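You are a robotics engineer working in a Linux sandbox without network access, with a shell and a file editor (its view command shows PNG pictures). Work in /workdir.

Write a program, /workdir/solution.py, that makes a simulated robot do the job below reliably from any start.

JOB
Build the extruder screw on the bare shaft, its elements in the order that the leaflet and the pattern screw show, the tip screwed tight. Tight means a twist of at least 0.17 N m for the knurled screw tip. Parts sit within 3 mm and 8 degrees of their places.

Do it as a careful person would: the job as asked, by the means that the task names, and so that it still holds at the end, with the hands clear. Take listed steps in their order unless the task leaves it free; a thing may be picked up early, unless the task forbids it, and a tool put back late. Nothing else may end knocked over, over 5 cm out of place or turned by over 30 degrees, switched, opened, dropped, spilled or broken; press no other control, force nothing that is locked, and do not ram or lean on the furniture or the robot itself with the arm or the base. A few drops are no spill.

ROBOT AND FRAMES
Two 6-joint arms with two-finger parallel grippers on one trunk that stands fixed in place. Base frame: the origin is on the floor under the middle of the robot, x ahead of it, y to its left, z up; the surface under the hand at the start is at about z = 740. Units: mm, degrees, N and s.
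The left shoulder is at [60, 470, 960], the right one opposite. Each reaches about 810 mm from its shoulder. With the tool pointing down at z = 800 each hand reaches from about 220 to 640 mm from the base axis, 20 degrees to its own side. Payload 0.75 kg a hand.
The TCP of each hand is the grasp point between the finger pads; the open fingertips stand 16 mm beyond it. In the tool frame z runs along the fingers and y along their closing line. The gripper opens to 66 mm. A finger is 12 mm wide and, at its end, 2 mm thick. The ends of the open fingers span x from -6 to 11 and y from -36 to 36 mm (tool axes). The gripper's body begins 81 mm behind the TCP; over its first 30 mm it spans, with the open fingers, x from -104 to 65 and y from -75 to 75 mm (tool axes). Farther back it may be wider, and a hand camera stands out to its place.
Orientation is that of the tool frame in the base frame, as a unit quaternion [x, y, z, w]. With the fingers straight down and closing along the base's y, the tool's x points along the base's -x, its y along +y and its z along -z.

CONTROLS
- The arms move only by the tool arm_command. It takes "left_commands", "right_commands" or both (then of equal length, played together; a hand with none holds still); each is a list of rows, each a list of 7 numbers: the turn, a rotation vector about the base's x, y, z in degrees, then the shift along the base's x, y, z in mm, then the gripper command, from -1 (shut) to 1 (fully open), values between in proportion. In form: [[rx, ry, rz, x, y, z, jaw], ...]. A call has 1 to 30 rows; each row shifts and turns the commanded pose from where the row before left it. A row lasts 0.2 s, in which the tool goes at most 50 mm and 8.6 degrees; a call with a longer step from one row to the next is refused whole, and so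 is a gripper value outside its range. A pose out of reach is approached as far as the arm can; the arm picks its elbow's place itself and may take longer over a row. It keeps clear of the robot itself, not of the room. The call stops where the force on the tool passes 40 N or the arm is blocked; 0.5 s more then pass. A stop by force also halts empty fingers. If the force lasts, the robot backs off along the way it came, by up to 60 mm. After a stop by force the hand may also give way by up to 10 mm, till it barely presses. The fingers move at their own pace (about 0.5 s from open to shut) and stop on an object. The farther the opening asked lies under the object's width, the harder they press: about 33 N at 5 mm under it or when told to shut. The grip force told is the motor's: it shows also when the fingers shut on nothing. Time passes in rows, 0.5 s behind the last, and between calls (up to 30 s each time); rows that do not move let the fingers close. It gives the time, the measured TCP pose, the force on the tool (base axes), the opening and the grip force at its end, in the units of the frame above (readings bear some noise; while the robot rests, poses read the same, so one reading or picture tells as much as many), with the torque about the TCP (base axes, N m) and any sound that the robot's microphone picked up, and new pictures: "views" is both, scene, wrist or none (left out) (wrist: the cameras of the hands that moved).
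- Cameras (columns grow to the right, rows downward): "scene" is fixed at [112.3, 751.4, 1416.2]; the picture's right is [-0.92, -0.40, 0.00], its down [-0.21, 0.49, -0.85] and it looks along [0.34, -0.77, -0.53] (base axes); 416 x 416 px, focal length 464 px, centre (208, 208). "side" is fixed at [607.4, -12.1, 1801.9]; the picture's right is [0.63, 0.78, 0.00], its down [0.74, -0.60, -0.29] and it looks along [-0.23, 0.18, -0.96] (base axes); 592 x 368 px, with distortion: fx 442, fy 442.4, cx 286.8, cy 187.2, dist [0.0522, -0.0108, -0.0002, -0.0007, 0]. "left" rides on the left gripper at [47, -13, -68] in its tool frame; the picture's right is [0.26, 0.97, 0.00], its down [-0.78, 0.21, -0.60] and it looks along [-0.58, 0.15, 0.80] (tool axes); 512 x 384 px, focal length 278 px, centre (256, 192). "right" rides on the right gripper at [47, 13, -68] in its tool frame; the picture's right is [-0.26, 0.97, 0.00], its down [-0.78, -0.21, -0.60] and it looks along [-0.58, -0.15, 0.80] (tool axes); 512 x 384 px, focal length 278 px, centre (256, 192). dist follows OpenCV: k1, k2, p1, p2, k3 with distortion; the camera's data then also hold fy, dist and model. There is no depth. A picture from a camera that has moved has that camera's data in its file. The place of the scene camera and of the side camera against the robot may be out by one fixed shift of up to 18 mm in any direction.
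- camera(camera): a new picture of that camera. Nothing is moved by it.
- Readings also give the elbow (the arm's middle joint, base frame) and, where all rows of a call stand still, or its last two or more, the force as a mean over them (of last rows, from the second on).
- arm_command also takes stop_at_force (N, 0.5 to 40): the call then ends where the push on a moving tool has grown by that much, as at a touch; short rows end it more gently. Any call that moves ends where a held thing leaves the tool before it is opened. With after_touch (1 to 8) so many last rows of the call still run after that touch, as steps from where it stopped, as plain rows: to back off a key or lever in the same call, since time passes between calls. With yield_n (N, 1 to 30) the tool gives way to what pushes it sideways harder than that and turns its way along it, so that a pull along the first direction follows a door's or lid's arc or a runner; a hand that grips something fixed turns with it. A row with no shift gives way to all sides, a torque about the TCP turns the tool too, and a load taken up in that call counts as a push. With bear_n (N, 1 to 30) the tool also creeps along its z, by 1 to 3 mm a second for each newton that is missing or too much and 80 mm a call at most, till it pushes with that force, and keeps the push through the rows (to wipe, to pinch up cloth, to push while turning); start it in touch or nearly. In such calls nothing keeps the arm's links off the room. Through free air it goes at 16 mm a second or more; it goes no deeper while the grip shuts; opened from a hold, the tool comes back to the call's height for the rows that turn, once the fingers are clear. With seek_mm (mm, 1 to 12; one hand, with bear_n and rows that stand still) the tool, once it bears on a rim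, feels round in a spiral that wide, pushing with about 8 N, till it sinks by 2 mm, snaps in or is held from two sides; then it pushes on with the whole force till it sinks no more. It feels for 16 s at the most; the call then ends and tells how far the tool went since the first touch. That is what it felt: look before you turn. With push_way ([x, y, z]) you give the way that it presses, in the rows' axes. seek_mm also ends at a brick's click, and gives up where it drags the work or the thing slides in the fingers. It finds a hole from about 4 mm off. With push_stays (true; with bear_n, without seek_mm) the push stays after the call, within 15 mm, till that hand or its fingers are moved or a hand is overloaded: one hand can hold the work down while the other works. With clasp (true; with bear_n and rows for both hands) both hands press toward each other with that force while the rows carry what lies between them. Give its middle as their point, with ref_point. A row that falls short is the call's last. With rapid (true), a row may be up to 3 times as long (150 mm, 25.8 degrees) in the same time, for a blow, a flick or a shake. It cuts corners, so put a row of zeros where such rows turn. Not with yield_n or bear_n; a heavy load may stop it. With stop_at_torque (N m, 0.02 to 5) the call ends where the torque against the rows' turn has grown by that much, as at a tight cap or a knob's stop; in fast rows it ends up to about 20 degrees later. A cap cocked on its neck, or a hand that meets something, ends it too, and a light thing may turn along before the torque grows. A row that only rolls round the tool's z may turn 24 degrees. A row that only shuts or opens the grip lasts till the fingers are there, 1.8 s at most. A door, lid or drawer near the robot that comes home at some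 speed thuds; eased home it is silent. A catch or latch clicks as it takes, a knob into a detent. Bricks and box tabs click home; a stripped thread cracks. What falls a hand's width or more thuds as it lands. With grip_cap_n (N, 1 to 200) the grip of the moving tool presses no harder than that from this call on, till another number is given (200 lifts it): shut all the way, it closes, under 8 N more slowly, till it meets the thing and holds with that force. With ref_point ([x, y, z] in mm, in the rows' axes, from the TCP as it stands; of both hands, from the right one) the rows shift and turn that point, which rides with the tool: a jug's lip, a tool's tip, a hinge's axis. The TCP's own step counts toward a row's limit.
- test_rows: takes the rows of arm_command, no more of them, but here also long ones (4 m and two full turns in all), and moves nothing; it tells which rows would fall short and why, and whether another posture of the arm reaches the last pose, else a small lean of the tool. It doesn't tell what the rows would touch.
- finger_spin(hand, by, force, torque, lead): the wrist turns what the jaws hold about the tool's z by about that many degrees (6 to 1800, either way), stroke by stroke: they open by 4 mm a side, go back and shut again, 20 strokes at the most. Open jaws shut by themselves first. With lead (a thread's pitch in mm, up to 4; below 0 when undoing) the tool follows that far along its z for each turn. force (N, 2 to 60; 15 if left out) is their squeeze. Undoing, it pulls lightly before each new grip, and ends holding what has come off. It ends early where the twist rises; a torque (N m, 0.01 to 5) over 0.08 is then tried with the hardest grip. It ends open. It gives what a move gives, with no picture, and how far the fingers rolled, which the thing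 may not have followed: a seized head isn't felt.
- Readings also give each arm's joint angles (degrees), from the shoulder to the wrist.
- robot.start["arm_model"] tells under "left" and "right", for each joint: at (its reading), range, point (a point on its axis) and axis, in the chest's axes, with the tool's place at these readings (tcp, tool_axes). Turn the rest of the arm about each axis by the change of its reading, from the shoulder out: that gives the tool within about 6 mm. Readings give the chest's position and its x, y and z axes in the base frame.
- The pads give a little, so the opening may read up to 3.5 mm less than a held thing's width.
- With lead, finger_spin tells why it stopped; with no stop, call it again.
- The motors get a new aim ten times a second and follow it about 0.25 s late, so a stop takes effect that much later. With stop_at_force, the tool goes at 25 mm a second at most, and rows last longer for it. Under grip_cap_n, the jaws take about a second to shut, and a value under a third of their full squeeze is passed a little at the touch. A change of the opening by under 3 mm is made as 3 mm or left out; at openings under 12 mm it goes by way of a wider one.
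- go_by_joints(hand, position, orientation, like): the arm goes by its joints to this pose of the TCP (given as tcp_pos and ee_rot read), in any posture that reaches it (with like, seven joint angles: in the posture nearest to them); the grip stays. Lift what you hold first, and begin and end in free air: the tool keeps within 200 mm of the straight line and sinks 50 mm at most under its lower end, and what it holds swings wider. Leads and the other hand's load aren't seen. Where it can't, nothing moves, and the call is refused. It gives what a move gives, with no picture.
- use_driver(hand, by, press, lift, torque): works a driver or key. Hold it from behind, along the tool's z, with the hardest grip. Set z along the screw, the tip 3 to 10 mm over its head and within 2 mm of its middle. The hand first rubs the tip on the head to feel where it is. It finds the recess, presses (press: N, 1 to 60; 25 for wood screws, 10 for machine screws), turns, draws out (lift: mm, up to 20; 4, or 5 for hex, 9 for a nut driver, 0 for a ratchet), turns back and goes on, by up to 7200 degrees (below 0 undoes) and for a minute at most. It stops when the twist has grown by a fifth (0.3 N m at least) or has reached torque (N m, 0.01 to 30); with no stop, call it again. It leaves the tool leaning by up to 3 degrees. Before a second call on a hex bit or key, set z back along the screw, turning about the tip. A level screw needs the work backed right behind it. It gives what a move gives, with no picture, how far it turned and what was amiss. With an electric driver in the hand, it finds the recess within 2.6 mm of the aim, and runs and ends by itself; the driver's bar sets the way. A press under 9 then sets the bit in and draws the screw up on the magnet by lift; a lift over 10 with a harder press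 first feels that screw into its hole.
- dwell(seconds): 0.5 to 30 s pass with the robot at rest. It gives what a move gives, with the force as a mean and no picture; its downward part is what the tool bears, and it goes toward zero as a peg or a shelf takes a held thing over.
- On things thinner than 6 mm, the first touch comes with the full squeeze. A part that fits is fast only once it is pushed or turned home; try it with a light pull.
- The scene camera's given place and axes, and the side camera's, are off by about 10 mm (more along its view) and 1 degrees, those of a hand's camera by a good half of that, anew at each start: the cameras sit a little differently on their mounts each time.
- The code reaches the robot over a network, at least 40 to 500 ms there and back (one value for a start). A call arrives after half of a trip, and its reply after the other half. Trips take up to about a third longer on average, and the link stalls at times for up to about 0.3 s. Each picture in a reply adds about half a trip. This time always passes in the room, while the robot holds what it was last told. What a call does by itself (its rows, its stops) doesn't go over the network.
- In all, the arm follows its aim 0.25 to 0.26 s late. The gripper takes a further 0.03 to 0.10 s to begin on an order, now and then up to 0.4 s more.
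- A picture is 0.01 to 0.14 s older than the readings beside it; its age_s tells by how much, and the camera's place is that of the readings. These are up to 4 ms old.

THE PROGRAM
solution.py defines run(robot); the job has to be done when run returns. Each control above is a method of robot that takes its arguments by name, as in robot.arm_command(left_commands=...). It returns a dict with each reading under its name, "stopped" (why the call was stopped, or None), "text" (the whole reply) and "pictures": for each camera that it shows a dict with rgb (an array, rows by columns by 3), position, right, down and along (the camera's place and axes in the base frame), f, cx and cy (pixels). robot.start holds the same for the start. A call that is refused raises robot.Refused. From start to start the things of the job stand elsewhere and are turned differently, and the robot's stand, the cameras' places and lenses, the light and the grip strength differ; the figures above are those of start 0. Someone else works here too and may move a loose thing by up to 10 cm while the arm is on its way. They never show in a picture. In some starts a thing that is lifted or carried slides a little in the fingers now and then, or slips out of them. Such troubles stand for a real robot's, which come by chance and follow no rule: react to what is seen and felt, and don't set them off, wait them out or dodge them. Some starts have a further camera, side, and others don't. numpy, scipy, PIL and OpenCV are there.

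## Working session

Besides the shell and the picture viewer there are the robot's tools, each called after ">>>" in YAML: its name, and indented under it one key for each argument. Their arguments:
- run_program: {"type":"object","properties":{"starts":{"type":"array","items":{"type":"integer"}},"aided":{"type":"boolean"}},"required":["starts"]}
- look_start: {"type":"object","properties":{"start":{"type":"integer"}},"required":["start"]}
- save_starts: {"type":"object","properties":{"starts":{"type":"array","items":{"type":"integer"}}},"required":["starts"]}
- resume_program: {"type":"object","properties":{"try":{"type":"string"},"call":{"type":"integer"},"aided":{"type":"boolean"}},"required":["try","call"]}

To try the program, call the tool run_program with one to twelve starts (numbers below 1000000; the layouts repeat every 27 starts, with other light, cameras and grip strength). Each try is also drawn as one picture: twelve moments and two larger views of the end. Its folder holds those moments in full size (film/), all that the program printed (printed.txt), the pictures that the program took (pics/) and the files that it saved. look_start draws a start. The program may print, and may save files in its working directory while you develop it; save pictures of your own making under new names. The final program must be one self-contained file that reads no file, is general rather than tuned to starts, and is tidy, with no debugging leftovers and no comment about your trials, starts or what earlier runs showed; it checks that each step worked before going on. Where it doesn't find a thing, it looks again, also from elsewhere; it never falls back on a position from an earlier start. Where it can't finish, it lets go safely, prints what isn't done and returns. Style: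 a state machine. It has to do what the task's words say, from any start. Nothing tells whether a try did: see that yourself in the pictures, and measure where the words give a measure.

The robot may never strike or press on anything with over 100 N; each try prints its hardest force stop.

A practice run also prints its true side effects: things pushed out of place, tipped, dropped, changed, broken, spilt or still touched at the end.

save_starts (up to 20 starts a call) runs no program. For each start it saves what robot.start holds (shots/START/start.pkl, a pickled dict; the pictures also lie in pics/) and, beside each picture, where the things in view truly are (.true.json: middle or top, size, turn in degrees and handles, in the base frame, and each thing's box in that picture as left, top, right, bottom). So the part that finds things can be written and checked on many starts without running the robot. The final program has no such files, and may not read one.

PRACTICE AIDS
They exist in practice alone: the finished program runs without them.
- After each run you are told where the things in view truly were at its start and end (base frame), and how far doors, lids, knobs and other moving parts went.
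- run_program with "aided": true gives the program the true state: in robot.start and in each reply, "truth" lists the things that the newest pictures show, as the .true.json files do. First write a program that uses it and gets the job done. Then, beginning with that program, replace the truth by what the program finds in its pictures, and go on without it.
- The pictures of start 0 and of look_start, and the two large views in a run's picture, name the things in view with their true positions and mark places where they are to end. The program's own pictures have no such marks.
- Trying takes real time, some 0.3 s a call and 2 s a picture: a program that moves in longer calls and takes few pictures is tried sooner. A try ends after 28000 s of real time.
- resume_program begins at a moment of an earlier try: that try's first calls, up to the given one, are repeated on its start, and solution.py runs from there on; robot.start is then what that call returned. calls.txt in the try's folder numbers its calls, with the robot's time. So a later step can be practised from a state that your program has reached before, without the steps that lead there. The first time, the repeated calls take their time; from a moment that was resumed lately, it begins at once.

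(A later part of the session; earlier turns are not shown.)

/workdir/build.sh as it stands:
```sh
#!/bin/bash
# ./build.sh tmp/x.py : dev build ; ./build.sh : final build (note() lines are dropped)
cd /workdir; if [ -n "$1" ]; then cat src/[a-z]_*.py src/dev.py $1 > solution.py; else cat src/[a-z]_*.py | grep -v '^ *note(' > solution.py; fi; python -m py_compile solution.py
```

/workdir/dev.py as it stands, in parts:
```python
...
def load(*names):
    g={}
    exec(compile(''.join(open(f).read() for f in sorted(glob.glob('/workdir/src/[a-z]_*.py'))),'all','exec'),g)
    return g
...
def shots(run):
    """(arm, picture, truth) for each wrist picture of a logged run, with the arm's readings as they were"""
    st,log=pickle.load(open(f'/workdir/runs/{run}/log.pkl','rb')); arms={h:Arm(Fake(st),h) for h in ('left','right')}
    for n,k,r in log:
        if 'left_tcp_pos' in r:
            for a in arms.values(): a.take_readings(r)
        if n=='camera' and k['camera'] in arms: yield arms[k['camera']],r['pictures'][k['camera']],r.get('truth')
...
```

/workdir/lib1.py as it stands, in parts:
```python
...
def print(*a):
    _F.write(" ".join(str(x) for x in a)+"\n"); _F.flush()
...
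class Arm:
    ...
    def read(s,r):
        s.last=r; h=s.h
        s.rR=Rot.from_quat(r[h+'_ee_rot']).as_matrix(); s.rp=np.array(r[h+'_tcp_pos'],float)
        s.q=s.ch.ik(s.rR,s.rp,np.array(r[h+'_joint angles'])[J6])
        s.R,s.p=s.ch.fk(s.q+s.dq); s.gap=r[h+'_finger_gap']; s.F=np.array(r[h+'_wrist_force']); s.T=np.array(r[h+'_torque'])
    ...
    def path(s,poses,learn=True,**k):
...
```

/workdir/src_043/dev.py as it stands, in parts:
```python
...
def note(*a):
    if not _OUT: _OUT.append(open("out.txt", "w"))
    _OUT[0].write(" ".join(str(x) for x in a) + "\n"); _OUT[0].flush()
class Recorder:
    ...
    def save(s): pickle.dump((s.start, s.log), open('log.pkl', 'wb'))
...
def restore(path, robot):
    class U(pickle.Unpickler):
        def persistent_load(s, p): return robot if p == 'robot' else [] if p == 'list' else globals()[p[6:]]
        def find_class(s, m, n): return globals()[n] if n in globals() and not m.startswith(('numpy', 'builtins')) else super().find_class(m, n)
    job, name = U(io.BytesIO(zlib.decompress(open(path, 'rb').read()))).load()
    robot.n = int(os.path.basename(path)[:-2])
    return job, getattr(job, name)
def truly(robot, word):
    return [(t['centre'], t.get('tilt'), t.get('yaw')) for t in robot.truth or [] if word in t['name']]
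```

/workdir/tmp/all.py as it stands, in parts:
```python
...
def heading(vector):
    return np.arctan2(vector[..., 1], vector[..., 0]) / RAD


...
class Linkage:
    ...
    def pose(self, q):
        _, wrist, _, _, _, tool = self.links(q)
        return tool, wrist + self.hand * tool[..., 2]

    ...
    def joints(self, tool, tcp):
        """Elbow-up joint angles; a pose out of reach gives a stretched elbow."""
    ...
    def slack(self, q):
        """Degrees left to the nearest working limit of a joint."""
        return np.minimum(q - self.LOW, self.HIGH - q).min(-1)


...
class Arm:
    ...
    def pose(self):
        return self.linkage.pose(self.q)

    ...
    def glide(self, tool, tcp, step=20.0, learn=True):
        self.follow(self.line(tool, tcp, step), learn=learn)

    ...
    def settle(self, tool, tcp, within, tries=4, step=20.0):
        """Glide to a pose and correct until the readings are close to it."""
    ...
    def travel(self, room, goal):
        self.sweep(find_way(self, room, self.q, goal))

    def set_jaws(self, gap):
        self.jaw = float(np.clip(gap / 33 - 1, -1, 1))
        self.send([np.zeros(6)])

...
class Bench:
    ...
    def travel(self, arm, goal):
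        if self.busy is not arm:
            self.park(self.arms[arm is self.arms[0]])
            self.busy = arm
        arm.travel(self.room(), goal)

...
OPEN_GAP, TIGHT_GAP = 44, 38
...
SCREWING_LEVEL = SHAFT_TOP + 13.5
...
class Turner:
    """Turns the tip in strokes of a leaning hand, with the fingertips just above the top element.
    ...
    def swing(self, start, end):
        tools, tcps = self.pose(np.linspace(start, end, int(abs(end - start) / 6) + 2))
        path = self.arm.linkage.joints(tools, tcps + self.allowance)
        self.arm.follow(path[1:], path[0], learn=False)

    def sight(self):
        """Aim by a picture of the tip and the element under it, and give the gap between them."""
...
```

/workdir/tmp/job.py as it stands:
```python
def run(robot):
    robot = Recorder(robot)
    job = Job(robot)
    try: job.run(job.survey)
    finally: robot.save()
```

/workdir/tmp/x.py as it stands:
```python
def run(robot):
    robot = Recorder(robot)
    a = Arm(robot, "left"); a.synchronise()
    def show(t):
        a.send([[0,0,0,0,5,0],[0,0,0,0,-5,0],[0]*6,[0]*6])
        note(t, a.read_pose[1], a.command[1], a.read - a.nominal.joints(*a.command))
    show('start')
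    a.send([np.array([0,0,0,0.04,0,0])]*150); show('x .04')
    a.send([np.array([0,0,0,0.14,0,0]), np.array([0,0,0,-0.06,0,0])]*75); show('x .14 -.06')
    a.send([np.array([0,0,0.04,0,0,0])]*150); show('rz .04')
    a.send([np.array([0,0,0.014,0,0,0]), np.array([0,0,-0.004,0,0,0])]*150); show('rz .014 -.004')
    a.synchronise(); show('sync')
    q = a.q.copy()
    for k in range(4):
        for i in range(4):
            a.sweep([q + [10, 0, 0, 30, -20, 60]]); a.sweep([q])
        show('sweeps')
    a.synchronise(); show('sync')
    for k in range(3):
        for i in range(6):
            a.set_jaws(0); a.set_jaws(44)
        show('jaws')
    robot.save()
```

```bash
cd /workdir; cp final_048.py solution.py; cat > tmp/k.py <<'E'
from dev import *
import glob
for f in sorted(glob.glob('/workdir/runs/0[34]*_*/out.txt')):
    run=f.split('/')[-2]
    if int(run[:3])<37 or not os.path.exists(f[:-7]+'log.pkl'): continue
    L=open(f).read().split('\n')
    if not any('left the tool' in l for l in L): continue
    st,log=pickle.load(open(f[:-7]+'log.pkl','rb'))
    if int(L[0].split()[2]): continue
    for i,l in enumerate(L):
        if 'left the tool' in l:
            S=[x for x in L[:i] if x.startswith('STATE')][-1].split(); mv=[x for x in L[:i] if x.startswith('move')][-1]
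            n=int(L[i+1].split()[2]); h='left' if 'left arm' in l else 'right'; r=log[n-1][2]
            ins=[x for x in L[i:] if x.startswith('inspect') and mv.split()[2] in x][:1]
            print(run,S[1],mv.split()[2],mv[mv.index('['):mv.index(']')+1],np.round(r[h+'_tcp_pos']),[x[x.index(']')+2:] for x in ins])
E
./py tmp/k.py
```

```text
037_start15 pick metering [322.19 -12.63 748.  ] [306. -29. 804.] ['metering False 0.69 0.24 [321.33 -18.97 748.53]']
037_start4 pick metering [256.7  185.29 748.  ] [269. 177. 796.] ['metering False 0.78 0.27 [260.57 183.11 748.32]']
037_start8 thread reverse [415.2  -11.91 746.  ] [366.  -2. 897.] ['reverse True 0.46 0.29 [362.51 -46.6  751.85]']
039_start19 pick reverse [509.49 163.8  746.  ] [510. 179. 798.] ['reverse 0 0.66 0.39 [504.45 170.55 745.12]']
039_start19 pick tip [ 393.24 -246.75  752.3 ] [ 414. -241.  802.] ['tip 0 0.41 0.09 [ 391.14 -236.79  755.08]']
039_start24 pick metering [313.48  75.58 748.  ] [324.  85. 795.] ['metering 0 0.76 0.26 [315.15  78.01 748.21]']
039_start8 pick kneading [261.66 -16.09 750.  ] [266. -18. 808.] ['kneading 90 0.31 0.15 [220.93 -19.82 751.73]']
041_start55 thread feed [ 350.79 -154.19  752.  ] [ 350. -127.  897.] ['feed 90 0.59 0.24 [399.91  -6.02 752.19]']
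041_start56 pick feed [ 390.87 -221.65  752.  ] [ 415. -241.  806.] ['feed 90 0.33 0.04 [ 422.46 -267.22  752.81]']
041_start61 pick metering [401.39 -41.97 748.  ] [382. -48. 810.] ['metering 90 0.26 0.03 [438.89 -32.52 752.4 ]']
041_start61 pick metering [359.75  26.98 748.  ] [373.  12. 804.] ['metering 0 0.65 0.25 [359.94  23.72 748.48]']
041_start77 thread reverse [605.24 206.24 746.  ] [553. 173. 925.] ['reverse 0 0.58 0.38 [469.44 283.9  745.53]']
041_start81 pick kneading [337.31 251.51 750.  ] [337. 249. 796.] ['kneading 0 0.58 0.17 [338.71 251.28 750.37]']
045_start105 pick metering [341.14 216.65 748.  ] [323. 209. 811.] ['metering 0 0.63 0.31 [329.5  213.93 748.02]']
045_start105 pick tip [307.45 -73.79 752.3 ] [325. -81. 795.] ['tip 90 0.57 0.16 [310.49 -77.08 752.19]']
047_start119 thread metering [232.16 -88.37 748.  ] [284. -87. 902.] ['metering 0 0.61 0.28 [338.59 -81.71 747.03]']
047_start122 pick kneading [ 367.42 -280.57  750.  ] [ 382. -286.  807.] ['kneading 0 0.44 0.13 [ 374.15 -278.37  749.47]']
047_start122 pick metering [277.75 100.22 748.  ] [273.  93. 812.] ['metering 90 0.47 0.18 [266.72  92.62 749.97]']
047_start123 pick mixer [247.18  58.02 747.  ] [245.  42. 786.] ['mixer 0 0.48 0.19 [247.07  55.91 746.33]']
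047_start123 pick metering [523.45  16.06 748.  ] [516.  27. 812.] ['metering 0 0.77 0.25 [502.97  54.99 748.09]']
048_start200 pick feed [ 401.22 -249.32  752.  ] [ 418. -258.  812.] ['feed 0 0.55 0.2 [ 405.31 -256.08  752.39]']
048_start200 thread feed [ 405.73 -256.44  752.  ] [ 436. -226.  853.] ['feed 0 0.55 0.17 [ 559.2  -200.96  751.87]']
048_start207 pick feed [568.21 162.45 752.  ] [563. 177. 815.] ['feed 0 0.63 0.21 [551.39 162.12 752.21]']
048_start207 thread kneading [401.06  68.57 750.  ] [398.  60. 909.] ['kneading 90 0.41 0.21 [361.63 159.56 751.78]']
048_start208 pick feed [ 524.22 -130.57  752.  ] [ 502. -115.  805.] ['feed 0 0.49 0.14 [ 518.39 -126.73  751.77]']
```

```bash
cd /workdir; ./build.sh tmp/job.py
```

```text
(no output)
```

>>> run_program:
  starts: [209,210,211,212,213,214,215,216,217]
  aided: true

```text
start 209: the program ran to its end; ended at 1839 s after 938 calls; force stops 0; side effects: none; picture: runs/049_start209/film.png
truly, at the start (base frame, mm): feed element middle [522.0, 385.0, 752.0], turned -170.0 degrees; feed element middle [342.0, -119.0, 752.0], turned -101.0 degrees; metering element middle [366.0, -257.0, 748.0], turned 46.0 degrees; kneading block middle [543.0, 144.0, 750.0], turned 12.0 degrees; kneading block middle [489.0, 8.0, 750.0], turned -95.0 degrees; reverse element middle [291.0, 26.0, 746.0], turned 127.0 degrees; feed element middle [285.0, -98.0, 752.0], turned 13.0 degrees; metering element middle [493.0, 63.0, 748.0], turned 20.0 degrees; toothed mixer middle [263.0, -28.0, 747.0], turned 74.0 degrees; metering element middle [359.0, -8.0, 748.0], turned 160.0 degrees; metering element middle [314.0, 102.0, 748.0], turned 66.0 degrees; knurled screw tip middle [291.0,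 163.0, 752.0], turned -14.0 degrees
truly, at the end (base frame, mm): feed element middle [390.0, 100.0, 776.0], turned -90.0 degrees; feed element middle [390.0, 100.0, 892.0], turned -90.0 degrees; metering element middle [390.0, 100.0, 958.0], turned 88.0 degrees; kneading block middle [390.0, 100.0, 838.0], turned -89.0 degrees; kneading block middle [390.0, 100.0, 858.0], turned -88.0 degrees; reverse element middle [390.0, 100.0, 874.0], turned 90.0 degrees; feed element middle [390.0, 100.0, 800.0], turned 90.0 degrees; metering element middle [390.0, 100.0, 942.0], turned 89.0 degrees; toothed mixer middle [390.0, 100.0, 927.0], turned 90.0 degrees; metering element middle [390.0, 100.0, 820.0], turned 89.0 degrees; metering element middle [390.0, 100.0, 912.0], turned 90.0 degrees; knurled screw tip middle [390.0, 100.0, 980.0], turned -88.0 degrees
The screw is built and its tip is tight.

start 210: the program ran to its end; ended at 1724 s after 949 calls; force stops 0; side effects: none; picture: runs/049_start210/film.png
truly, at the start (base frame, mm): feed element middle [296.0, 8.0, 752.0], turned 145.0 degrees; feed element middle [476.0, 113.0, 752.0], turned -74.0 degrees; metering element middle [469.0, -64.0, 748.0], turned 137.0 degrees; kneading block middle [349.0, 154.0, 750.0], turned 73.0 degrees; kneading block middle [397.0, -180.0, 750.0], turned -122.0 degrees; reverse element middle [373.0, 206.0, 746.0], turned 168.0 degrees; feed element middle [255.0, 66.0, 752.0], turned 149.0 degrees; metering element middle [345.0, 301.0, 748.0], turned 20.0 degrees; toothed mixer middle [224.0, -13.0, 747.0], turned 39.0 degrees; metering element middle [258.0, 131.0, 748.0], turned 111.0 degrees; metering element middle [384.0, -63.0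, 748.0], turned 144.0 degrees; knurled screw tip middle [486.0, -124.0, 752.0], turned 105.0 degrees; leaflet middle [665.0, 265.0, 873.0], turned -89.0 degrees
truly, at the end (base frame, mm): feed element middle [390.0, 50.0, 800.0], turned 89.0 degrees; feed element middle [390.0, 50.0, 776.0], turned -91.0 degrees; metering element middle [390.0, 50.0, 958.0], turned 90.0 degrees; kneading block middle [390.0, 50.0, 838.0], turned -94.0 degrees; kneading block middle [390.0, 50.0, 858.0], turned -91.0 degrees; reverse element middle [390.0, 50.0, 874.0], turned -91.0 degrees; feed element middle [390.0, 50.0, 892.0], turned -91.0 degrees; metering element middle [390.0, 50.0, 820.0], turned 89.0 degrees; toothed mixer middle [390.0, 50.0, 927.0], turned 90.0 degrees; metering element middle [390.0, 50.0, 912.0], turned -91.0 degrees; metering element middle [390.0, 50.0, 942.0], turned 90.0 degrees; knurled screw tip middle [390.0, 50.0, 980.0], turned 56.0 degrees
The screw is built and its tip is tight.

start 211: the program ran to its end; ended at 1848 s after 992 calls; force stops 0; side effects: none; picture: runs/049_start211/film.png
truly, at the start (base frame, mm): feed element middle [456.0, 190.0, 752.0], turned 158.0 degrees; feed element middle [391.0, -465.0, 752.0], turned -83.0 degrees; metering element middle [282.0, -213.0, 748.0], turned 86.0 degrees; kneading block middle [547.0, -151.0, 750.0], turned -33.0 degrees; kneading block middle [324.0, -579.0, 750.0], turned -64.0 degrees; reverse element middle [347.0, -6.0, 746.0], turned 3.0 degrees; feed element middle [332.0, -90.0, 752.0], turned 44.0 degrees; metering element middle [535.0, -65.0, 748.0], turned 18.0 degrees; toothed mixer middle [350.0, -283.0, 747.0], turned 19.0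 degrees; metering element middle [276.0, -27.0, 748.0], turned -53.0 degrees; metering element middle [287.0, -272.0, 748.0], turned -148.0 degrees; knurled screw tip middle [401.0, -38.0, 752.0], turned -138.0 degrees
truly, at the end (base frame, mm): feed element middle [390.0, -200.0, 892.0], turned -87.0 degrees; feed element middle [390.0, -200.0, 800.0], turned 90.0 degrees; metering element middle [390.0, -200.0, 912.0], turned -90.0 degrees; kneading block middle [390.0, -200.0, 858.0], turned -91.0 degrees; kneading block middle [390.0, -200.0, 838.0], turned -90.0 degrees; reverse element middle [390.0, -200.0, 874.0], turned -90.0 degrees; feed element middle [390.0, -200.0, 776.0], turned 90.0 degrees; metering element middle [390.0, -200.0, 958.0], turned 90.0 degrees; toothed mixer middle [390.0, -200.0, 927.0], turned -90.0 degrees; metering element middle [390.0, -200.0, 820.0], turned 90.0 degrees; metering element middle [390.0, -200.0, 942.0], turned -91.0 degrees; knurled screw tip middle [390.0, -200.0, 980.0], turned 118.0 degrees
The screw is built and its tip is tight.

start 212: the program ran to its end; ended at 1794 s after 922 calls; force stops 0; side effects: none; picture: runs/049_start212/film.png
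truly, at the start (base frame, mm): feed element middle [388.0, 67.0, 752.0], turned 70.0 degrees; feed element middle [527.0, 237.0, 752.0], turned -170.0 degrees; metering element middle [556.0, 184.0, 748.0], turned -138.0 degrees; kneading block middle [625.0, 89.0, 750.0], turned -175.0 degrees; kneading block middle [313.0, 160.0, 750.0], turned 166.0 degrees; reverse element middle [606.0, 205.0, 746.0], turned 80.0 degrees; feed element middle [346.0, -50.0, 752.0], turned 54.0 degrees; metering element middle [314.0, 343.0, 748.0], turned 83.0 degrees; toothed mixer middle [496.0, -33.0, 747.0], turned 13.0 degrees; metering element middle [405.0, 230.0, 748.0], turned 92.0 degrees; metering element middle [395.0, 382.0, 748.0], turned 62.0 degrees; knurled screw tip middle [452.0, 42.0, 752.0], turned -36.0 degrees
truly, at the end (base frame, mm): feed element middle [440.0, 150.0, 892.0], turned -88.0 degrees; feed element middle [440.0, 150.0, 776.0], turned -90.0 degrees; metering element middle [440.0, 150.0, 942.0], turned -91.0 degrees; kneading block middle [440.0, 150.0, 858.0], turned -90.0 degrees; kneading block middle [440.0, 150.0, 838.0], turned 90.0 degrees; reverse element middle [440.0, 150.0, 874.0], turned 90.0 degrees; feed element middle [440.0, 150.0, 800.0], turned 90.0 degrees; metering element middle [440.0, 150.0, 912.0], turned -90.0 degrees; toothed mixer middle [440.0, 150.0, 927.0], turned 91.0 degrees; metering element middle [440.0, 150.0, 958.0], turned -90.0 degrees; metering element middle [440.0, 150.0, 820.0], turned -90.0 degrees; knurled screw tip middle [440.0, 150.0, 980.0], turned 80.0 degrees
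The screw is built and its tip is tight.

start 213: the program ran to its end; ended at 1987 s after 957 calls; force stops 0; side effects: none; picture: runs/049_start213/film.png
truly, at the start (base frame, mm): feed element middle [557.0, 93.0, 752.0], turned -3.0 degrees; feed element middle [399.0, -257.0, 752.0], turned 141.0 degrees; metering element middle [491.0, 137.0, 748.0], turned -167.0 degrees; kneading block middle [445.0, 248.0, 750.0], turned -37.0 degrees; kneading block middle [547.0, -337.0, 750.0], turned -119.0 degrees; reverse element middle [257.0, 16.0, 746.0], turned -108.0 degrees; feed element middle [328.0, -292.0, 752.0], turned -120.0 degrees; metering element middle [317.0, 79.0, 748.0], turned -174.0 degrees; toothed mixer middle [501.0, -94.0, 747.0], turned -78.0 degrees; metering element middle [346.0, 222.0, 748.0], turned 130.0 degrees; metering element middle [602.0, -27.0, 748.0], turned -121.0 degrees; knurled screw tip middle [281.0, -190.0, 752.0], turned 173.0 degrees
truly, at the end (base frame, mm): feed element middle [440.0, 0.0, 892.0], turned -90.0 degrees; feed element middle [440.0, 0.0, 776.0], turned -90.0 degrees; metering element middle [440.0, 0.0, 912.0], turned -90.0 degrees; kneading block middle [440.0, 0.0, 838.0], turned 90.0 degrees; kneading block middle [440.0, 0.0, 858.0], turned -88.0 degrees; reverse element middle [440.0, 0.0, 874.0], turned 90.0 degrees; feed element middle [440.0, 0.0, 800.0], turned -90.0 degrees; metering element middle [440.0, 0.0, 820.0], turned -90.0 degrees; toothed mixer middle [440.0, 0.0, 927.0], turned -88.0 degrees; metering element middle [440.0, 0.0, 942.0], turned 90.0 degrees; metering element middle [440.0, 0.0, 958.0], turned -90.0 degrees; knurled screw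 tip middle [440.0, 0.0, 980.0], turned 21.0 degrees
The screw is built and its tip is tight.

start 214: the program ran to its end; ended at 1699 s after 932 calls; force stops 0; side effects: none; picture: runs/049_start214/film.png
truly, at the start (base frame, mm): feed element middle [440.0, 245.0, 752.0], turned -123.0 degrees; feed element middle [568.0, -248.0, 752.0], turned 139.0 degrees; metering element middle [339.0, -170.0, 748.0], turned 179.0 degrees; kneading block middle [478.0, 88.0, 750.0], turned -33.0 degrees; kneading block middle [377.0, -50.0, 750.0], turned 69.0 degrees; reverse element middle [411.0, 68.0, 746.0], turned 60.0 degrees; feed element middle [649.0, -324.0, 752.0], turned 171.0 degrees; metering element middle [294.0, 124.0, 748.0], turned -43.0 degrees; toothed mixer middle [421.0, 7.0, 747.0], turned -92.0 degrees; metering element middle [489.0, -199.0, 748.0], turned 76.0 degrees; metering element middle [612.0, 125.0, 748.0], turned 164.0 degrees; knurled screw tip middle [432.0, -229.0, 752.0], turned -82.0 degrees
truly, at the end (base frame, mm): feed element middle [490.0, -50.0, 892.0], turned -90.0 degrees; feed element middle [490.0, -50.0, 776.0], turned 89.0 degrees; metering element middle [490.0, -50.0, 820.0], turned -89.0 degrees; kneading block middle [490.0, -50.0, 858.0], turned -90.0 degrees; kneading block middle [490.0, -50.0, 838.0], turned 90.0 degrees; reverse element middle [490.0, -50.0, 874.0], turned 90.0 degrees; feed element middle [490.0, -50.0, 800.0], turned -91.0 degrees; metering element middle [490.0, -50.0, 912.0], turned -90.0 degrees; toothed mixer middle [490.0, -50.0, 927.0], turned -90.0 degrees; metering element middle [490.0, -50.0, 942.0], turned 90.0 degrees; metering element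 middle [490.0, -50.0, 958.0], turned 90.0 degrees; knurled screw tip middle [490.0, -50.0, 980.0], turned 43.0 degrees
The screw is built and its tip is tight.

start 215: the program ran to its end; ended at 1795 s after 921 calls; force stops 0; side effects: none; picture: runs/049_start215/film.png
truly, at the start (base frame, mm): feed element middle [532.0, -43.0, 752.0], turned -43.0 degrees; feed element middle [352.0, -221.0, 752.0], turned -10.0 degrees; metering element middle [405.0, -22.0, 748.0], turned 49.0 degrees; kneading block middle [342.0, 86.0, 750.0], turned -159.0 degrees; kneading block middle [579.0, -100.0, 750.0], turned -61.0 degrees; reverse element middle [305.0, 219.0, 746.0], turned -173.0 degrees; feed element middle [422.0, -265.0, 752.0], turned 143.0 degrees; metering element middle [221.0, 75.0, 748.0], turned 130.0 degrees; toothed mixer middle [485.0, -312.0, 747.0], turned 3.0 degrees; metering element middle [304.0, -29.0, 748.0], turned -143.0 degrees; metering element middle [469.0, 148.0, 748.0], turned -56.0 degrees; knurled screw tip middle [303.0, -202.0, 752.0], turned 7.0 degrees
truly, at the end (base frame, mm): feed element middle [390.0, -100.0, 892.0], turned -90.0 degrees; feed element middle [390.0, -100.0, 800.0], turned -90.0 degrees; metering element middle [390.0, -100.0, 942.0], turned 90.0 degrees; kneading block middle [390.0, -100.0, 838.0], turned -91.0 degrees; kneading block middle [390.0, -100.0, 858.0], turned -90.0 degrees; reverse element middle [390.0, -100.0, 874.0], turned -90.0 degrees; feed element middle [390.0, -100.0, 776.0], turned 90.0 degrees; metering element middle [390.0, -100.0, 912.0], turned 91.0 degrees; toothed mixer middle [390.0, -100.0, 927.0], turned -89.0 degrees; metering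 element middle [390.0, -100.0, 820.0], turned -90.0 degrees; metering element middle [390.0, -100.0, 958.0], turned -93.0 degrees; knurled screw tip middle [390.0, -100.0, 980.0], turned 162.0 degrees
The screw is built and its tip is tight.

start 216: the program ran to its end; ended at 1927 s after 892 calls; force stops 0; side effects: none; picture: runs/049_start216/film.png
truly, at the start (base frame, mm): feed element middle [485.0, 143.0, 752.0], turned -129.0 degrees; feed element middle [300.0, 29.0, 752.0], turned 28.0 degrees; metering element middle [443.0, 315.0, 748.0], turned -72.0 degrees; kneading block middle [337.0, 249.0, 750.0], turned 27.0 degrees; kneading block middle [227.0, 26.0, 750.0], turned 66.0 degrees; reverse element middle [366.0, -90.0, 746.0], turned 53.0 degrees; feed element middle [403.0, -23.0, 752.0], turned -144.0 degrees; metering element middle [404.0, 208.0, 748.0], turned -106.0 degrees; toothed mixer middle [258.0, 171.0, 747.0], turned 8.0 degrees; metering element middle [476.0, 37.0, 748.0], turned 91.0 degrees; metering element middle [533.0, 159.0, 748.0], turned -173.0 degrees; knurled screw tip middle [474.0, -197.0, 752.0], turned -162.0 degrees
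truly, at the end (base frame, mm): feed element middle [390.0, 100.0, 800.0], turned -90.0 degrees; feed element middle [390.0, 100.0, 776.0], turned 90.0 degrees; kneading block middle [390.0, 100.0, 838.0], turned -90.0 degrees; kneading block middle [390.0, 100.0, 858.0], turned 90.0 degrees; reverse element middle [390.0, 100.0, 874.0], turned 90.0 degrees; feed element middle [390.0, 100.0, 892.0], turned -90.0 degrees; metering element middle [390.0, 100.0, 912.0], turned -91.0 degrees; toothed mixer middle [390.0, 100.0, 927.0], turned 89.0 degrees; metering element middle [390.0, 100.0, 958.0], turned 89.0 degrees; metering element middle [390.0, 100.0, 942.0], turned 89.0 degrees; knurled screw tip middle [390.0, 100.0, 980.0], turned 64.0 degrees
The screw is built and its tip is tight.

start 217: the program ran to its end; ended at 1636 s after 908 calls; force stops 0; side effects: none; picture: runs/049_start217/film.png
truly, at the start (base frame, mm): feed element middle [485.0, 310.0, 752.0], turned -177.0 degrees; feed element middle [477.0, 111.0, 752.0], turned -139.0 degrees; metering element middle [287.0, 409.0, 748.0], turned -19.0 degrees; kneading block middle [506.0, 186.0, 750.0], turned -56.0 degrees; kneading block middle [292.0, 183.0, 750.0], turned 76.0 degrees; reverse element middle [211.0, 248.0, 746.0], turned 42.0 degrees; feed element middle [348.0, -155.0, 752.0], turned -170.0 degrees; metering element middle [258.0, 326.0, 748.0], turned -22.0 degrees; toothed mixer middle [361.0, 48.0, 747.0], turned -29.0 degrees; metering element middle [345.0, 316.0, 748.0], turned -115.0 degrees; metering element middle [543.0, 415.0, 748.0], turned 175.0 degrees; knurled screw tip middle [289.0, -99.0, 752.0], turned 80.0 degrees
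truly, at the end (base frame, mm): feed element middle [390.0, 200.0, 776.0], turned -90.0 degrees; feed element middle [390.0, 200.0, 800.0], turned 90.0 degrees; metering element middle [390.0, 200.0, 958.0], turned 89.0 degrees; kneading block middle [390.0, 200.0, 858.0], turned 91.0 degrees; kneading block middle [390.0, 200.0, 838.0], turned -90.0 degrees; reverse element middle [390.0, 200.0, 874.0], turned -90.0 degrees; feed element middle [390.0, 200.0, 892.0], turned -90.0 degrees; metering element middle [390.0, 200.0, 942.0], turned 89.0 degrees; toothed mixer middle [390.0, 200.0, 927.0], turned -89.0 degrees; metering element middle [390.0, 200.0, 912.0], turned 89.0 degrees; metering element middle [390.0, 200.0, 820.0], turned -90.0 degrees; knurled screw tip middle [390.0, 200.0, 980.0], turned 66.0 degrees
The screw is built and its tip is tight.
```

```bash
cd /workdir; cp final_048.py solution.py; tail -22 runs/049_start213/out.txt | cut -c1-190; cat > tmp/k.py <<'E'
from dev import *
import glob
for f in sorted(glob.glob('/workdir/runs/04[89]_*/out.txt')):
    run=f.split('/')[-2]; L=open(f).read().split('\n')
    if not os.path.exists(f[:-7]+'log.pkl'): continue
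    st,log=pickle.load(open(f[:-7]+'log.pkl','rb'))
    a=int([l for l in L if l.startswith('STATE tighten')][-1].split()[2]); h=[l for l in L if l.startswith('strokes')][-1].split()[1]
    S=[];cur=[]
    for n,k,r in log[a:]:
        if n!='arm_command' or h+'_commands' not in k: continue
        if k[h+'_commands'][-1][6]<-0.9:
            if np.abs(np.array(k[h+'_commands'])[:,:6]).sum()>0: cur.append(r[h+'_torque'][2]); g=r[h+'_grip_force']
        elif cur: S.append(cur); cur=[]
    free=np.median(np.concatenate(S[2:-6]))
    print(run,'grip',g,'free %.2f'%free,'peak over free, last strokes',np.array([np.abs(np.array(s)-free).max() for s in S[-5:]]),[l for l in L if l.startswith('seated')][-1][:12],[l for l in L if l.startswith('seated')][-1].split()[-1])
E
./py tmp/k.py
```

```text
miss [-1.41  0.97 -1.39]
hold [-0.44  0.25 -0.71] [0.94 0.48 0.96] 23.0
stroke [23.  23.  23.  23.  23.  23.  23.  22.8 22.8 22.8] False [ 0.17  0.38 -0.88] [([440.0, 0.0, 981.0], 0, 46.0)]
hold [-0.01  0.35 -0.01] [0.95 0.27 0.96] 22.8
stroke [22.8 22.8 22.8 22.8 22.8 22.8 22.8 22.8 22.8 22.8] False [ 0.18 -0.12  0.  ] [([440.0, 0.0, 981.0], 0, -47.0)]
hold [ 0.69 -1.04 -0.43] [0.54 0.9  1.22] 23.2
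stroke [23.2 23.  23.  23.  23.  23.  23.  23.  23.  23. ] False [ 0.08 -0.32 -0.8 ] [([440.0, 0.0, 980.0], 0, -137.0)]
hold [-0.12  0.66  0.28] [0.61 0.5  1.05] 22.6
stroke [22.6 22.6 22.6 22.6 22.6 22.6 22.6 22.6 22.6 22.6] False [ 0.38  0.47 -0.48] [([440.0, 0.0, 980.0], 0, 131.0)]
hold [1.17 0.64 0.08] [-0.1   0.12  1.  ] 23.2
stroke [23.2 23.2 23.2 23.  23.2 23.2 23.2 23.2 23.  23. ] False [-0.11 -0.43 -0.5 ] [([440.0, 0.0, 980.0], 0, 41.0)]
miss [ 0.18 -0.86  1.57]
miss [-0.4   0.79 -1.41]
hold [-0.84 -0.46  0.28] [0.54 0.44 0.74] 22.6
stroke [22.6 22.6 22.4 23. ] True [0.38 0.22 1.  ] [([440.0, 0.0, 980.0], 0, 21.0)]
hold [ 0.48  1.24 -0.2 ] [ 0.25 -0.3   0.86] 23.2
stroke [23.2 22.6 22.4 23.2] True [0.3  0.11 0.61] [([440.0, 0.0, 980.0], 0, 21.0)]
hold [-0.3  -0.53  0.18] [0.43 0.02 0.75] 23.2
stroke [23.2 22.8 22.6 23. ] True [ 0.62 -0.16  0.4 ] [([440.0, 0.0, 980.0], 0, 21.0)]
sight tip 0.56 0.33 [433.67  -4.46 981.06] [434.63  -4.59 957.97] 0.59 [([440.0, 0.0, 980.0], 0, 21.0)]
seated 0.5932128668316636 2340
STATE finish 956 86
048_start200 grip 31.7 free 0.11 peak over free, last strokes [0.15 0.11 0.24 0.32 0.24] seated 0.185 2390
048_start201 grip 20.0 free 0.18 peak over free, last strokes [0.25 0.22 0.2  0.13 0.2 ] seated 0.366 2360
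048_start202 grip 32.9 free 0.14 peak over free, last strokes [0.13 0.08 0.08 0.19 0.23] seated 0.602 2340
048_start203 grip 33.0 free 0.10 peak over free, last strokes [0.09 0.08 0.33 0.25 0.31] seated 0.498 2340
048_start204 grip 23.8 free 0.13 peak over free, last strokes [0.21 0.23 0.23 0.15 0.15] seated 0.393 2340
048_start205 grip 32.2 free 0.15 peak over free, last strokes [0.12 0.12 0.11 0.09 0.03] seated 0.542 2350
048_start206 grip 33.2 free 0.12 peak over free, last strokes [0.12 0.18 0.21 0.27 0.29] seated 0.176 2370
048_start207 grip 31.7 free 0.14 peak over free, last strokes [0.1  0.14 0.15 0.26 0.23] seated 0.292 2330
048_start208 grip 29.0 free 0.12 peak over free, last strokes [0.19 0.12 0.24 0.25 0.24] seated 0.681 2300
049_start209 grip 31.0 free 0.16 peak over free, last strokes [0.08 0.07 0.29 0.26 0.21] seated 0.470 2330
049_start210 grip 27.4 free 0.16 peak over free, last strokes [0.15 0.2  0.26 0.19 0.25] seated 0.548 2360
049_start211 grip 27.8 free 0.22 peak over free, last strokes [0.06 0.28 0.26 0.25 0.22] seated 0.542 2460
049_start212 grip 32.9 free 0.09 peak over free, last strokes [0.09 0.1  0.08 0.13 0.17] seated 0.540 2310
049_start213 grip 31.5 free 0.11 peak over free, last strokes [0.17 0.09 0.22 0.24 0.23] seated 0.593 2340
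049_start214 grip 30.7 free 0.14 peak over free, last strokes [0.11 0.18 0.39 0.28 0.31] seated 0.674 2320
049_start215 grip 33.1 free 0.22 peak over free, last strokes [0.04 0.05 0.23 0.34 0.31] seated 0.747 2400
049_start216 grip 32.9 free 0.14 peak over free, last strokes [0.11 0.14 0.16 0.32 0.31] seated 0.389 2310
049_start217 grip 32.4 free 0.23 peak over free, last strokes [0.16 0.09 0.34 0.22 0.27] seated 0.270 2340
```

```bash
cd /workdir; for r in 048_start205 049_start212 048_start202 048_start204; do echo $r; grep "^stroke" runs/$r/out.txt | sed -n '1p' ; grep "^stroke \|^hold" runs/$r/out.txt | tail -10 | cut -c1-150; done
```

```text
048_start205
strokes right 45 [ 80  70  60  50  40  30  20  10   0 -10]
hold [0.26 0.22 0.27] [ 0.5   0.42 -0.78] 23.0
stroke [23.  22.8 23.  22.8 22.8 22.8 22.8 22.8 22.8 22.8] False [ 0.42 -0.77 -0.71] [([390.0, 0.0, 980.0], 0, -179.0)]
hold [ 0.64 -0.1   0.12] [ 0.11  0.48 -0.85] 22.8
stroke [22.8 22.8 22.8 22.8 22.8 22.8 22.8 22.8 22.6 22.6] False [ 0.21 -0.25 -0.91] [([390.0, 0.0, 980.0], 0, 91.0)]
hold [-1.13  0.72 -0.05] [ 0.79  0.04 -0.82] 22.8
stroke [22.8 22.8 22.8 22.8 23.2] True [ 0.16  0.36 -0.31] [([390.0, 0.0, 980.0], 0, 59.0)]
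hold [-0.21  0.21  0.38] [ 0.92 -0.08 -1.05] 23.0
stroke [23.  22.8 22.4 22.8] True [-0.33 -0.6   0.47] [([390.0, 0.0, 980.0], 0, 59.0)]
hold [-0.06  0.21 -0.69] [ 0.95 -0.21 -0.64] 23.0
stroke [23.  22.8 22.4 22.8] True [-0.17 -0.37 -0.62] [([390.0, 0.0, 980.0], 0, 59.0)]
049_start212
strokes left 35 [  0 -10 -20 -30 -40 -50 -60 -70 -80 -90]
hold [ 0.65 -0.22  0.35] [-0.25  0.37 -0.78] 22.9
stroke [22.9 22.9 22.6 22.6 22.6 22.6 22.6 22.6 22.6 22.6] False [ 0.16 -0.23 -0.11] [([440.0, 150.0, 980.0], 0, -156.0)]
hold [-0.45 -0.23  0.35] [ 0.02  0.5  -0.99] 22.9
stroke [22.9 22.9 22.9 22.9 22.9 22.9 22.9 22.9 22.9 22.9] False [0.26 0.67 0.09] [([440.0, 150.0, 980.0], 0, 116.0)]
hold [ 0.95 -0.52  0.55] [-0.55  0.82 -1.32] 22.6
stroke [22.6 22.6 22.6 22.6 22.9] True [0.31 0.25 0.97] [([440.0, 150.0, 980.0], 0, 79.0)]
hold [-0.16  0.87 -0.15] [-0.45  0.29 -1.23] 22.9
stroke [22.9 23.2] True [-0.95  0.32 -0.25] [([440.0, 150.0, 980.0], 0, 80.0)]
hold [-0.96 -0.23 -0.85] [ 0.12  0.43 -0.72] 22.9
stroke [22.9 23.2] True [-0.35  0.23 -0.55] [([440.0, 150.0, 980.0], 0, 80.0)]
048_start202
strokes left 45 [  0 -10 -20 -30 -40 -50 -60 -70 -80 -90]
hold [ 0.12 -0.13  0.61] [-0.09 -0.28  0.36] 22.9
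stroke [22.9 22.9 22.9 22.9 22.9 22.6 22.6 22.6 22.6 22.6] False [ 0.28 -0.47  1.01] [([440.0, 100.0, 980.0], 0, 96.0)]
hold [-0.57  0.26 -0.18] [ 0.25 -0.44  0.47] 22.9
stroke [22.9 22.9 22.9 22.9 22.9 22.9 22.9 22.9 22.9 22.9] False [ 0.29 -0.26  0.2 ] [([440.0, 100.0, 980.0], 0, 7.0)]
hold [-0.38 -0.93 -0.38] [0.47 0.12 0.7 ] 22.6
stroke [22.6 22.6 22.6 22.6 22.9] True [-0.02 -0.3   0.29] [([440.0, 100.0, 980.0], 0, -29.0)]
hold [-0.28 -1.33 -0.38] [0.64 0.92 0.93] 22.6
stroke [22.6 22.9] True [ 0.51 -0.25 -0.29] [([440.0, 100.0, 980.0], 0, -29.0)]
hold [0.73 1.57 0.62] [ 0.21 -0.02  0.56] 22.9
stroke [22.9 22.9 22.9 22.6 22.9] True [-0.02 -0.39  1.49] [([440.0, 100.0, 980.0], 0, -29.0)]
048_start204
strokes right 45 [90 80 70 60 50 40 30 20 10  0]
hold [ 0.16 -0.55 -0.28] [0.07 0.8  1.03] 22.6
stroke [22.6 22.6 22.6 22.6 22.6 22.6 22.6 22.6 22.6 22.6] False [-0.23  0.47 -0.15] [([440.0, 0.0, 980.0], 0, -112.0)]
hold [-0.68 -0.12  0.33] [0.48 0.87 0.83] 23.2
stroke [23.2 23.2 23.2 23.2 23.2 23.2 23.2 23.2 23.2 23.2] False [-0.01  0.44  0.32] [([440.0, 0.0, 980.0], 0, 157.0)]
hold [ 0.59 -0.01 -0.17] [0.12 0.88 0.93] 22.8
stroke [22.8 22.8 22.6 23.2] True [-0.24  0.11  0.23] [([440.0, 0.0, 980.0], 0, 144.0)]
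hold [-0.34 -0.73  0.68] [0.33 1.31 0.52] 23.2
stroke [23.2 22.8 22.6 23.2] True [0.16 0.63 0.98] [([440.0, 0.0, 980.0], 0, 144.0)]
hold [ 0.09  0.57 -0.2 ] [0.27 0.97 0.64] 23.2
stroke [23.2 22.8 22.6 23.2] True [ 0.    0.43 -0.19] [([440.0, 0.0, 980.0], 0, 144.0)]
```

```bash
cd /workdir; d=$(ls -d runs/033_*|head -1); echo $d; sed -n '/^def truly/,$p' $d/solution.py; cat $d/out.txt | head -40 | cut -c1-160; cat tmp/r.sh; grep "^STATE" runs/048_start201/out.txt | tail -2; grep "^stroke \|^hold" runs/048_start201/out.txt | tail -10 | cut -c1-150
```

```text
runs/033_start0
def truly(robot, word):
    return [(t['centre'], t.get('tilt'), t.get('yaw')) for t in robot.truth or [] if word in t['name']]
def run(robot):
    robot = Recorder(robot)
    job, state = restore('/workdir/runs/032_start0/states/990.z', robot)
    B = job.bench
    def tip(): return truly(robot, 'tip')[0][2], [x[2] for x in truly(robot, 'meter') if x[0][2] > 950]
    up = Turner(B, B.arms[0], 0, 0, 0); up.pad[2] = 977.5; arm = up.arm
    az0 = heading(B.stud - arm.linkage.shoulder)
    try:
        arm.set_jaws(OPEN_GAP); B.travel(arm, arm.linkage.joints(*up.pose(az0, 45))); arm.glide(*up.pose(az0)); B.picture(arm)
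        for way, n in ((-1, 8), (1, 12), (1, 12), (1, 12), (1, 12), (1, 12), (1, 12), (-1, 14), (-1, 14), (-1, 14), (-1, 14)):
            arm.settle(*up.pose(az0), 0.8, 6, step=10); arm.set_jaws(0); out = []
            for i in range(n):
                up.swing(az0 + way * 4 * i, az0 + way * 4 * (i + 1)); out.append('%.2f/%.1f/%d' % (arm.twist, arm.gap, tip()[0]))
            note(way, *out, tip())
            arm.set_jaws(OPEN_GAP); up.swing(az0 + way * 4 * n, az0)
    finally: robot.save()
-1 0.07/22.4/123 0.17/22.2/123 0.32/22.1/123 0.50/22.2/123 0.40/22.6/123 0.31/22.9/123 0.28/23.0/123 0.23/22.9/123 (123.0, [87.0])
1 -0.38/22.9/123 -0.32/23.0/123 -0.25/23.1/123 -0.24/23.0/123 -0.17/22.8/123 -0.12/22.6/123 -0.23/22.6/123 -0.34/22.6/123 -0.36/22.8/123 -0.36/22.9/123 -0.32/23
1 -0.34/22.9/123 -0.29/23.0/124 -0.26/23.1/124 -0.21/23.0/124 -0.17/22.8/124 -0.15/22.7/124 -0.21/22.6/124 -0.32/22.6/124 -0.26/22.7/124 -0.34/22.9/124 -0.36/23
1 -0.28/22.9/124 -0.34/23.0/124 -0.26/23.1/124 -0.19/23.0/124 -0.11/22.7/124 -0.15/22.7/124 -0.20/22.6/124 -0.35/22.4/124 -0.36/22.6/124 -0.36/22.8/124 -0.38/23
1 -0.39/22.7/124 -0.36/22.9/124 -0.27/23.0/124 -0.17/22.9/124 -0.13/22.7/124 -0.07/22.2/124 -0.22/22.0/124 -0.34/22.0/124 -0.38/22.2/124 -0.38/22.6/124 -0.37/22
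1 -0.41/22.7/124 -0.31/22.9/124 -0.22/23.0/124 -0.21/22.9/124 -0.14/22.7/124 -0.02/22.3/124 -0.09/22.1/124 -0.30/22.0/124 -0.47/22.2/125 -0.47/22.6/125 -0.39/22
1 -0.46/22.7/125 -0.36/22.9/125 -0.25/23.0/125 -0.22/22.9/125 -0.14/22.7/125 0.01/22.3/125 -0.07/22.1/125 -0.37/22.1/125 -0.49/22.2/125 -0.45/22.6/125 -0.37/22.
-1 0.11/22.6/125 0.20/22.4/125 0.33/22.3/125 0.39/22.6/125 0.40/22.8/125 0.36/22.9/125 0.19/22.7/125 0.24/22.6/125 0.34/22.4/125 0.21/22.1/125 0.31/21.9/125 0.2
-1 -0.02/22.2/125 0.29/22.1/125 0.45/22.1/125 0.49/22.2/125 0.43/22.6/125 0.43/22.8/125 0.33/22.7/125 0.19/22.3/125 0.28/22.0/125 0.36/21.9/125 0.37/21.8/125 0.
-1 0.15/22.6/125 0.25/22.6/125 0.33/22.6/125 0.37/22.8/125 0.35/22.9/125 0.29/23.0/125 0.27/23.1/125 0.18/23.0/125 0.17/22.8/125 0.13/22.4/125 0.25/22.6/125 0.2
-1 0.13/22.6/125 0.24/22.1/125 0.53/22.1/125 0.53/22.2/125 0.47/22.6/125 0.43/22.8/125 0.14/22.6/125 0.18/22.2/125 0.28/22.0/125 0.39/21.9/125 0.20/22.0/125 0.2
#!/bin/bash
# tmp/r.sh RUN N : build a job that resumes from a checkpoint
cat > /workdir/tmp/x.py <<EE
def run(robot):
    robot = Recorder(robot)
    job, state = restore('/workdir/runs/$1/states/$2.z', robot)
    try: job.run(state)
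    finally: robot.save()
EE
/workdir/build.sh tmp/x.py
STATE tighten 619 92
STATE finish 965 94
hold [-0.35 -0.94  0.91] [0.06 0.04 4.79] 22.9
stroke [22.9 22.9 22.9 22.9 22.9 22.9 22.9 22.9 22.9 22.9] False [-1.03  0.28  0.4 ] [([340.0, 0.0, 980.0], 0, 167.0)]
hold [ 0.22  1.84 -0.05] [-0.07 -1.07  4.82] 23.2
stroke [23.2 23.2 22.9 22.9 22.9 22.9 22.9 22.9 22.9 22.9] False [-0.34 -0.16 -0.28] [([340.0, 0.0, 980.0], 0, 86.0)]
hold [-0.7  -0.39 -0.01] [ 0.35 -0.83  4.82] 23.2
stroke [23.2 23.2 23.2 23.2 22.9 22.9 23.2] True [-0.24  0.01  0.28] [([340.0, 0.0, 980.0], 0, 64.0)]
hold [ 0.54 -1.56 -1.09] [0.03 0.1  5.47] 22.9
stroke [22.9 22.9 23.2] True [-0.39 -0.41 -0.23] [([340.0, 0.0, 980.0], 0, 64.0)]
hold [-0.18  0.41  0.29] [ 0.14 -0.14  5.3 ] 22.9
stroke [22.9 22.9 23.2] True [0.75 0.48 0.88] [([340.0, 0.0, 980.0], 0, 64.0)]
```

```bash
cd /workdir; cat > tmp/tq.sh <<'F'
#!/bin/bash
n=$(grep "^STATE finish" /workdir/runs/$1/out.txt | awk '{print $3}')
cat > /workdir/tmp/x.py <<EE
def run(robot):
    robot = Recorder(robot)
    job, state = restore('/workdir/runs/$1/states/$n.z', robot)
    B = job.bench; arm = B.busy
    def tip(): return truly(robot, 'tip')[0][2]
    up = Turner(B, arm, 0, 0, 0); up.pad[2] = 977.5
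    az0 = heading(B.stud - arm.linkage.shoulder)
    try:
        note('slack', arm.linkage.slack(arm.linkage.joints(*up.pose(az0, 35))), arm.linkage.slack(arm.linkage.joints(*up.pose(az0))))
        arm.set_jaws(OPEN_GAP); B.travel(arm, arm.linkage.joints(*up.pose(az0, 35))); arm.glide(*up.pose(az0)); up.sight(); up.pad[2] -= SCREWING_LEVEL - 977.5
        for way, n, jaw in ((-1, 6, OPEN_GAP), (-1, 14, 0), (-1, 14, 0), (1, 6, OPEN_GAP), (1, 14, 0), (1, 14, 0)):
            arm.settle(*up.pose(az0), 0.8, 6, step=10); arm.set_jaws(jaw); out = []
            for i in range(n):
                up.swing(az0 + way * 3 * i, az0 + way * 3 * (i + 1)); out.append('%.2f/%d' % (arm.reply[arm.name + '_torque'][2], tip()))
            note(way, arm.reply[arm.name + '_grip_force'], *out)
            arm.set_jaws(OPEN_GAP); up.swing(az0 + way * 3 * n, az0)
    finally: robot.save()
EE
/workdir/build.sh tmp/x.py; echo $n
F
chmod +x tmp/tq.sh; tmp/tq.sh 048_start201; grep -n "^SCREWING_LEVEL\|^PAD" src/*.py; for r in runs/04[1-9]_*; do [ -f $r/log.pkl ] && echo $r; done > tmp/l.txt; cat > tmp/k.py <<'E'
from dev import *
G=[]
for r in open('/workdir/tmp/l.txt').read().split():
    st,log=pickle.load(open(f'/workdir/{r}/log.pkl','rb'))
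    G.append((r[5:],[round(float(np.median([x[2][h+'_grip_force'] for x in log if x[0]=='arm_command' and h+'_commands' in x[1] and x[1][h+'_commands'][-1][6]<-0.9] or [99]))) for h in ('left','right')]))
print(sorted(G,key=lambda g:min(g[1]))[:12])
E
./py tmp/k.py
```

```text
965
src/m_plan.py:7:PAD = np.array([1.0, 0, 9])
src/m_plan.py:11:SCREWING_LEVEL = SHAFT_TOP + 13.5
[('048_start201', [20, 20]), ('042_start57', [21, 21]), ('041_start81', [22, 22]), ('041_start47', [23, 23]), ('041_start61', [23, 23]), ('042_start61', [23, 23]), ('048_start204', [24, 24]), ('042_start66', [26, 26]), ('042_start67', [27, 27]), ('049_start210', [28, 28]), ('049_start211', [28, 28]), ('048_start208', [29, 29])]
```

>>> resume_program:
  try: "048_start201"
  call: 965
  aided: true

```text
start 201: the program ran to its end; ended at 2149 s after 122 calls; force stops 0; side effects: none; picture: runs/050_start201/film.png
truly, at the start (base frame, mm): feed element middle [344.0, -209.0, 752.0], turned 1.0 degrees; feed element middle [456.0, 69.0, 752.0], turned 17.0 degrees; metering element middle [378.0, 120.0, 748.0], turned -6.0 degrees; kneading block middle [307.0, -129.0, 750.0], turned 171.0 degrees; kneading block middle [264.0, 114.0, 750.0], turned -155.0 degrees; reverse element middle [417.0, 252.0, 746.0], turned 36.0 degrees; feed element middle [414.0, -60.0, 752.0], turned -73.0 degrees; metering element middle [335.0, 169.0, 748.0], turned 17.0 degrees; toothed mixer middle [345.0, 72.0, 747.0], turned 104.0 degrees; metering element middle [268.0, 176.0, 748.0], turned -37.0 degrees; metering element middle [275.0, 39.0, 748.0], turned -93.0 degrees; knurled screw tip middle [225.0, -43.0, 752.0], turned -158.0 degrees
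truly, at the end (base frame, mm): feed element middle [340.0, 0.0, 800.0], turned -90.0 degrees; feed element middle [340.0, 0.0, 776.0], turned 90.0 degrees; metering element middle [340.0, 0.0, 942.0], turned -90.0 degrees; kneading block middle [340.0, 0.0, 858.0], turned -88.0 degrees; kneading block middle [340.0, 0.0, 838.0], turned -87.0 degrees; reverse element middle [340.0, 0.0, 874.0], turned -90.0 degrees; feed element middle [340.0, 0.0, 892.0], turned -90.0 degrees; metering element middle [340.0, 0.0, 820.0], turned 90.0 degrees; toothed mixer middle [340.0, 0.0, 927.0], turned 90.0 degrees; metering element middle [340.0, 0.0, 912.0], turned 90.0 degrees; metering element middle [340.0, 0.0, 958.0], turned -89.0 degrees; knurled screw tip middle [340.0, 0.0, 980.0], turned 64.0 degrees; leaflet middle [666.0, 153.0, 873.0], turned -73.0 degrees
```

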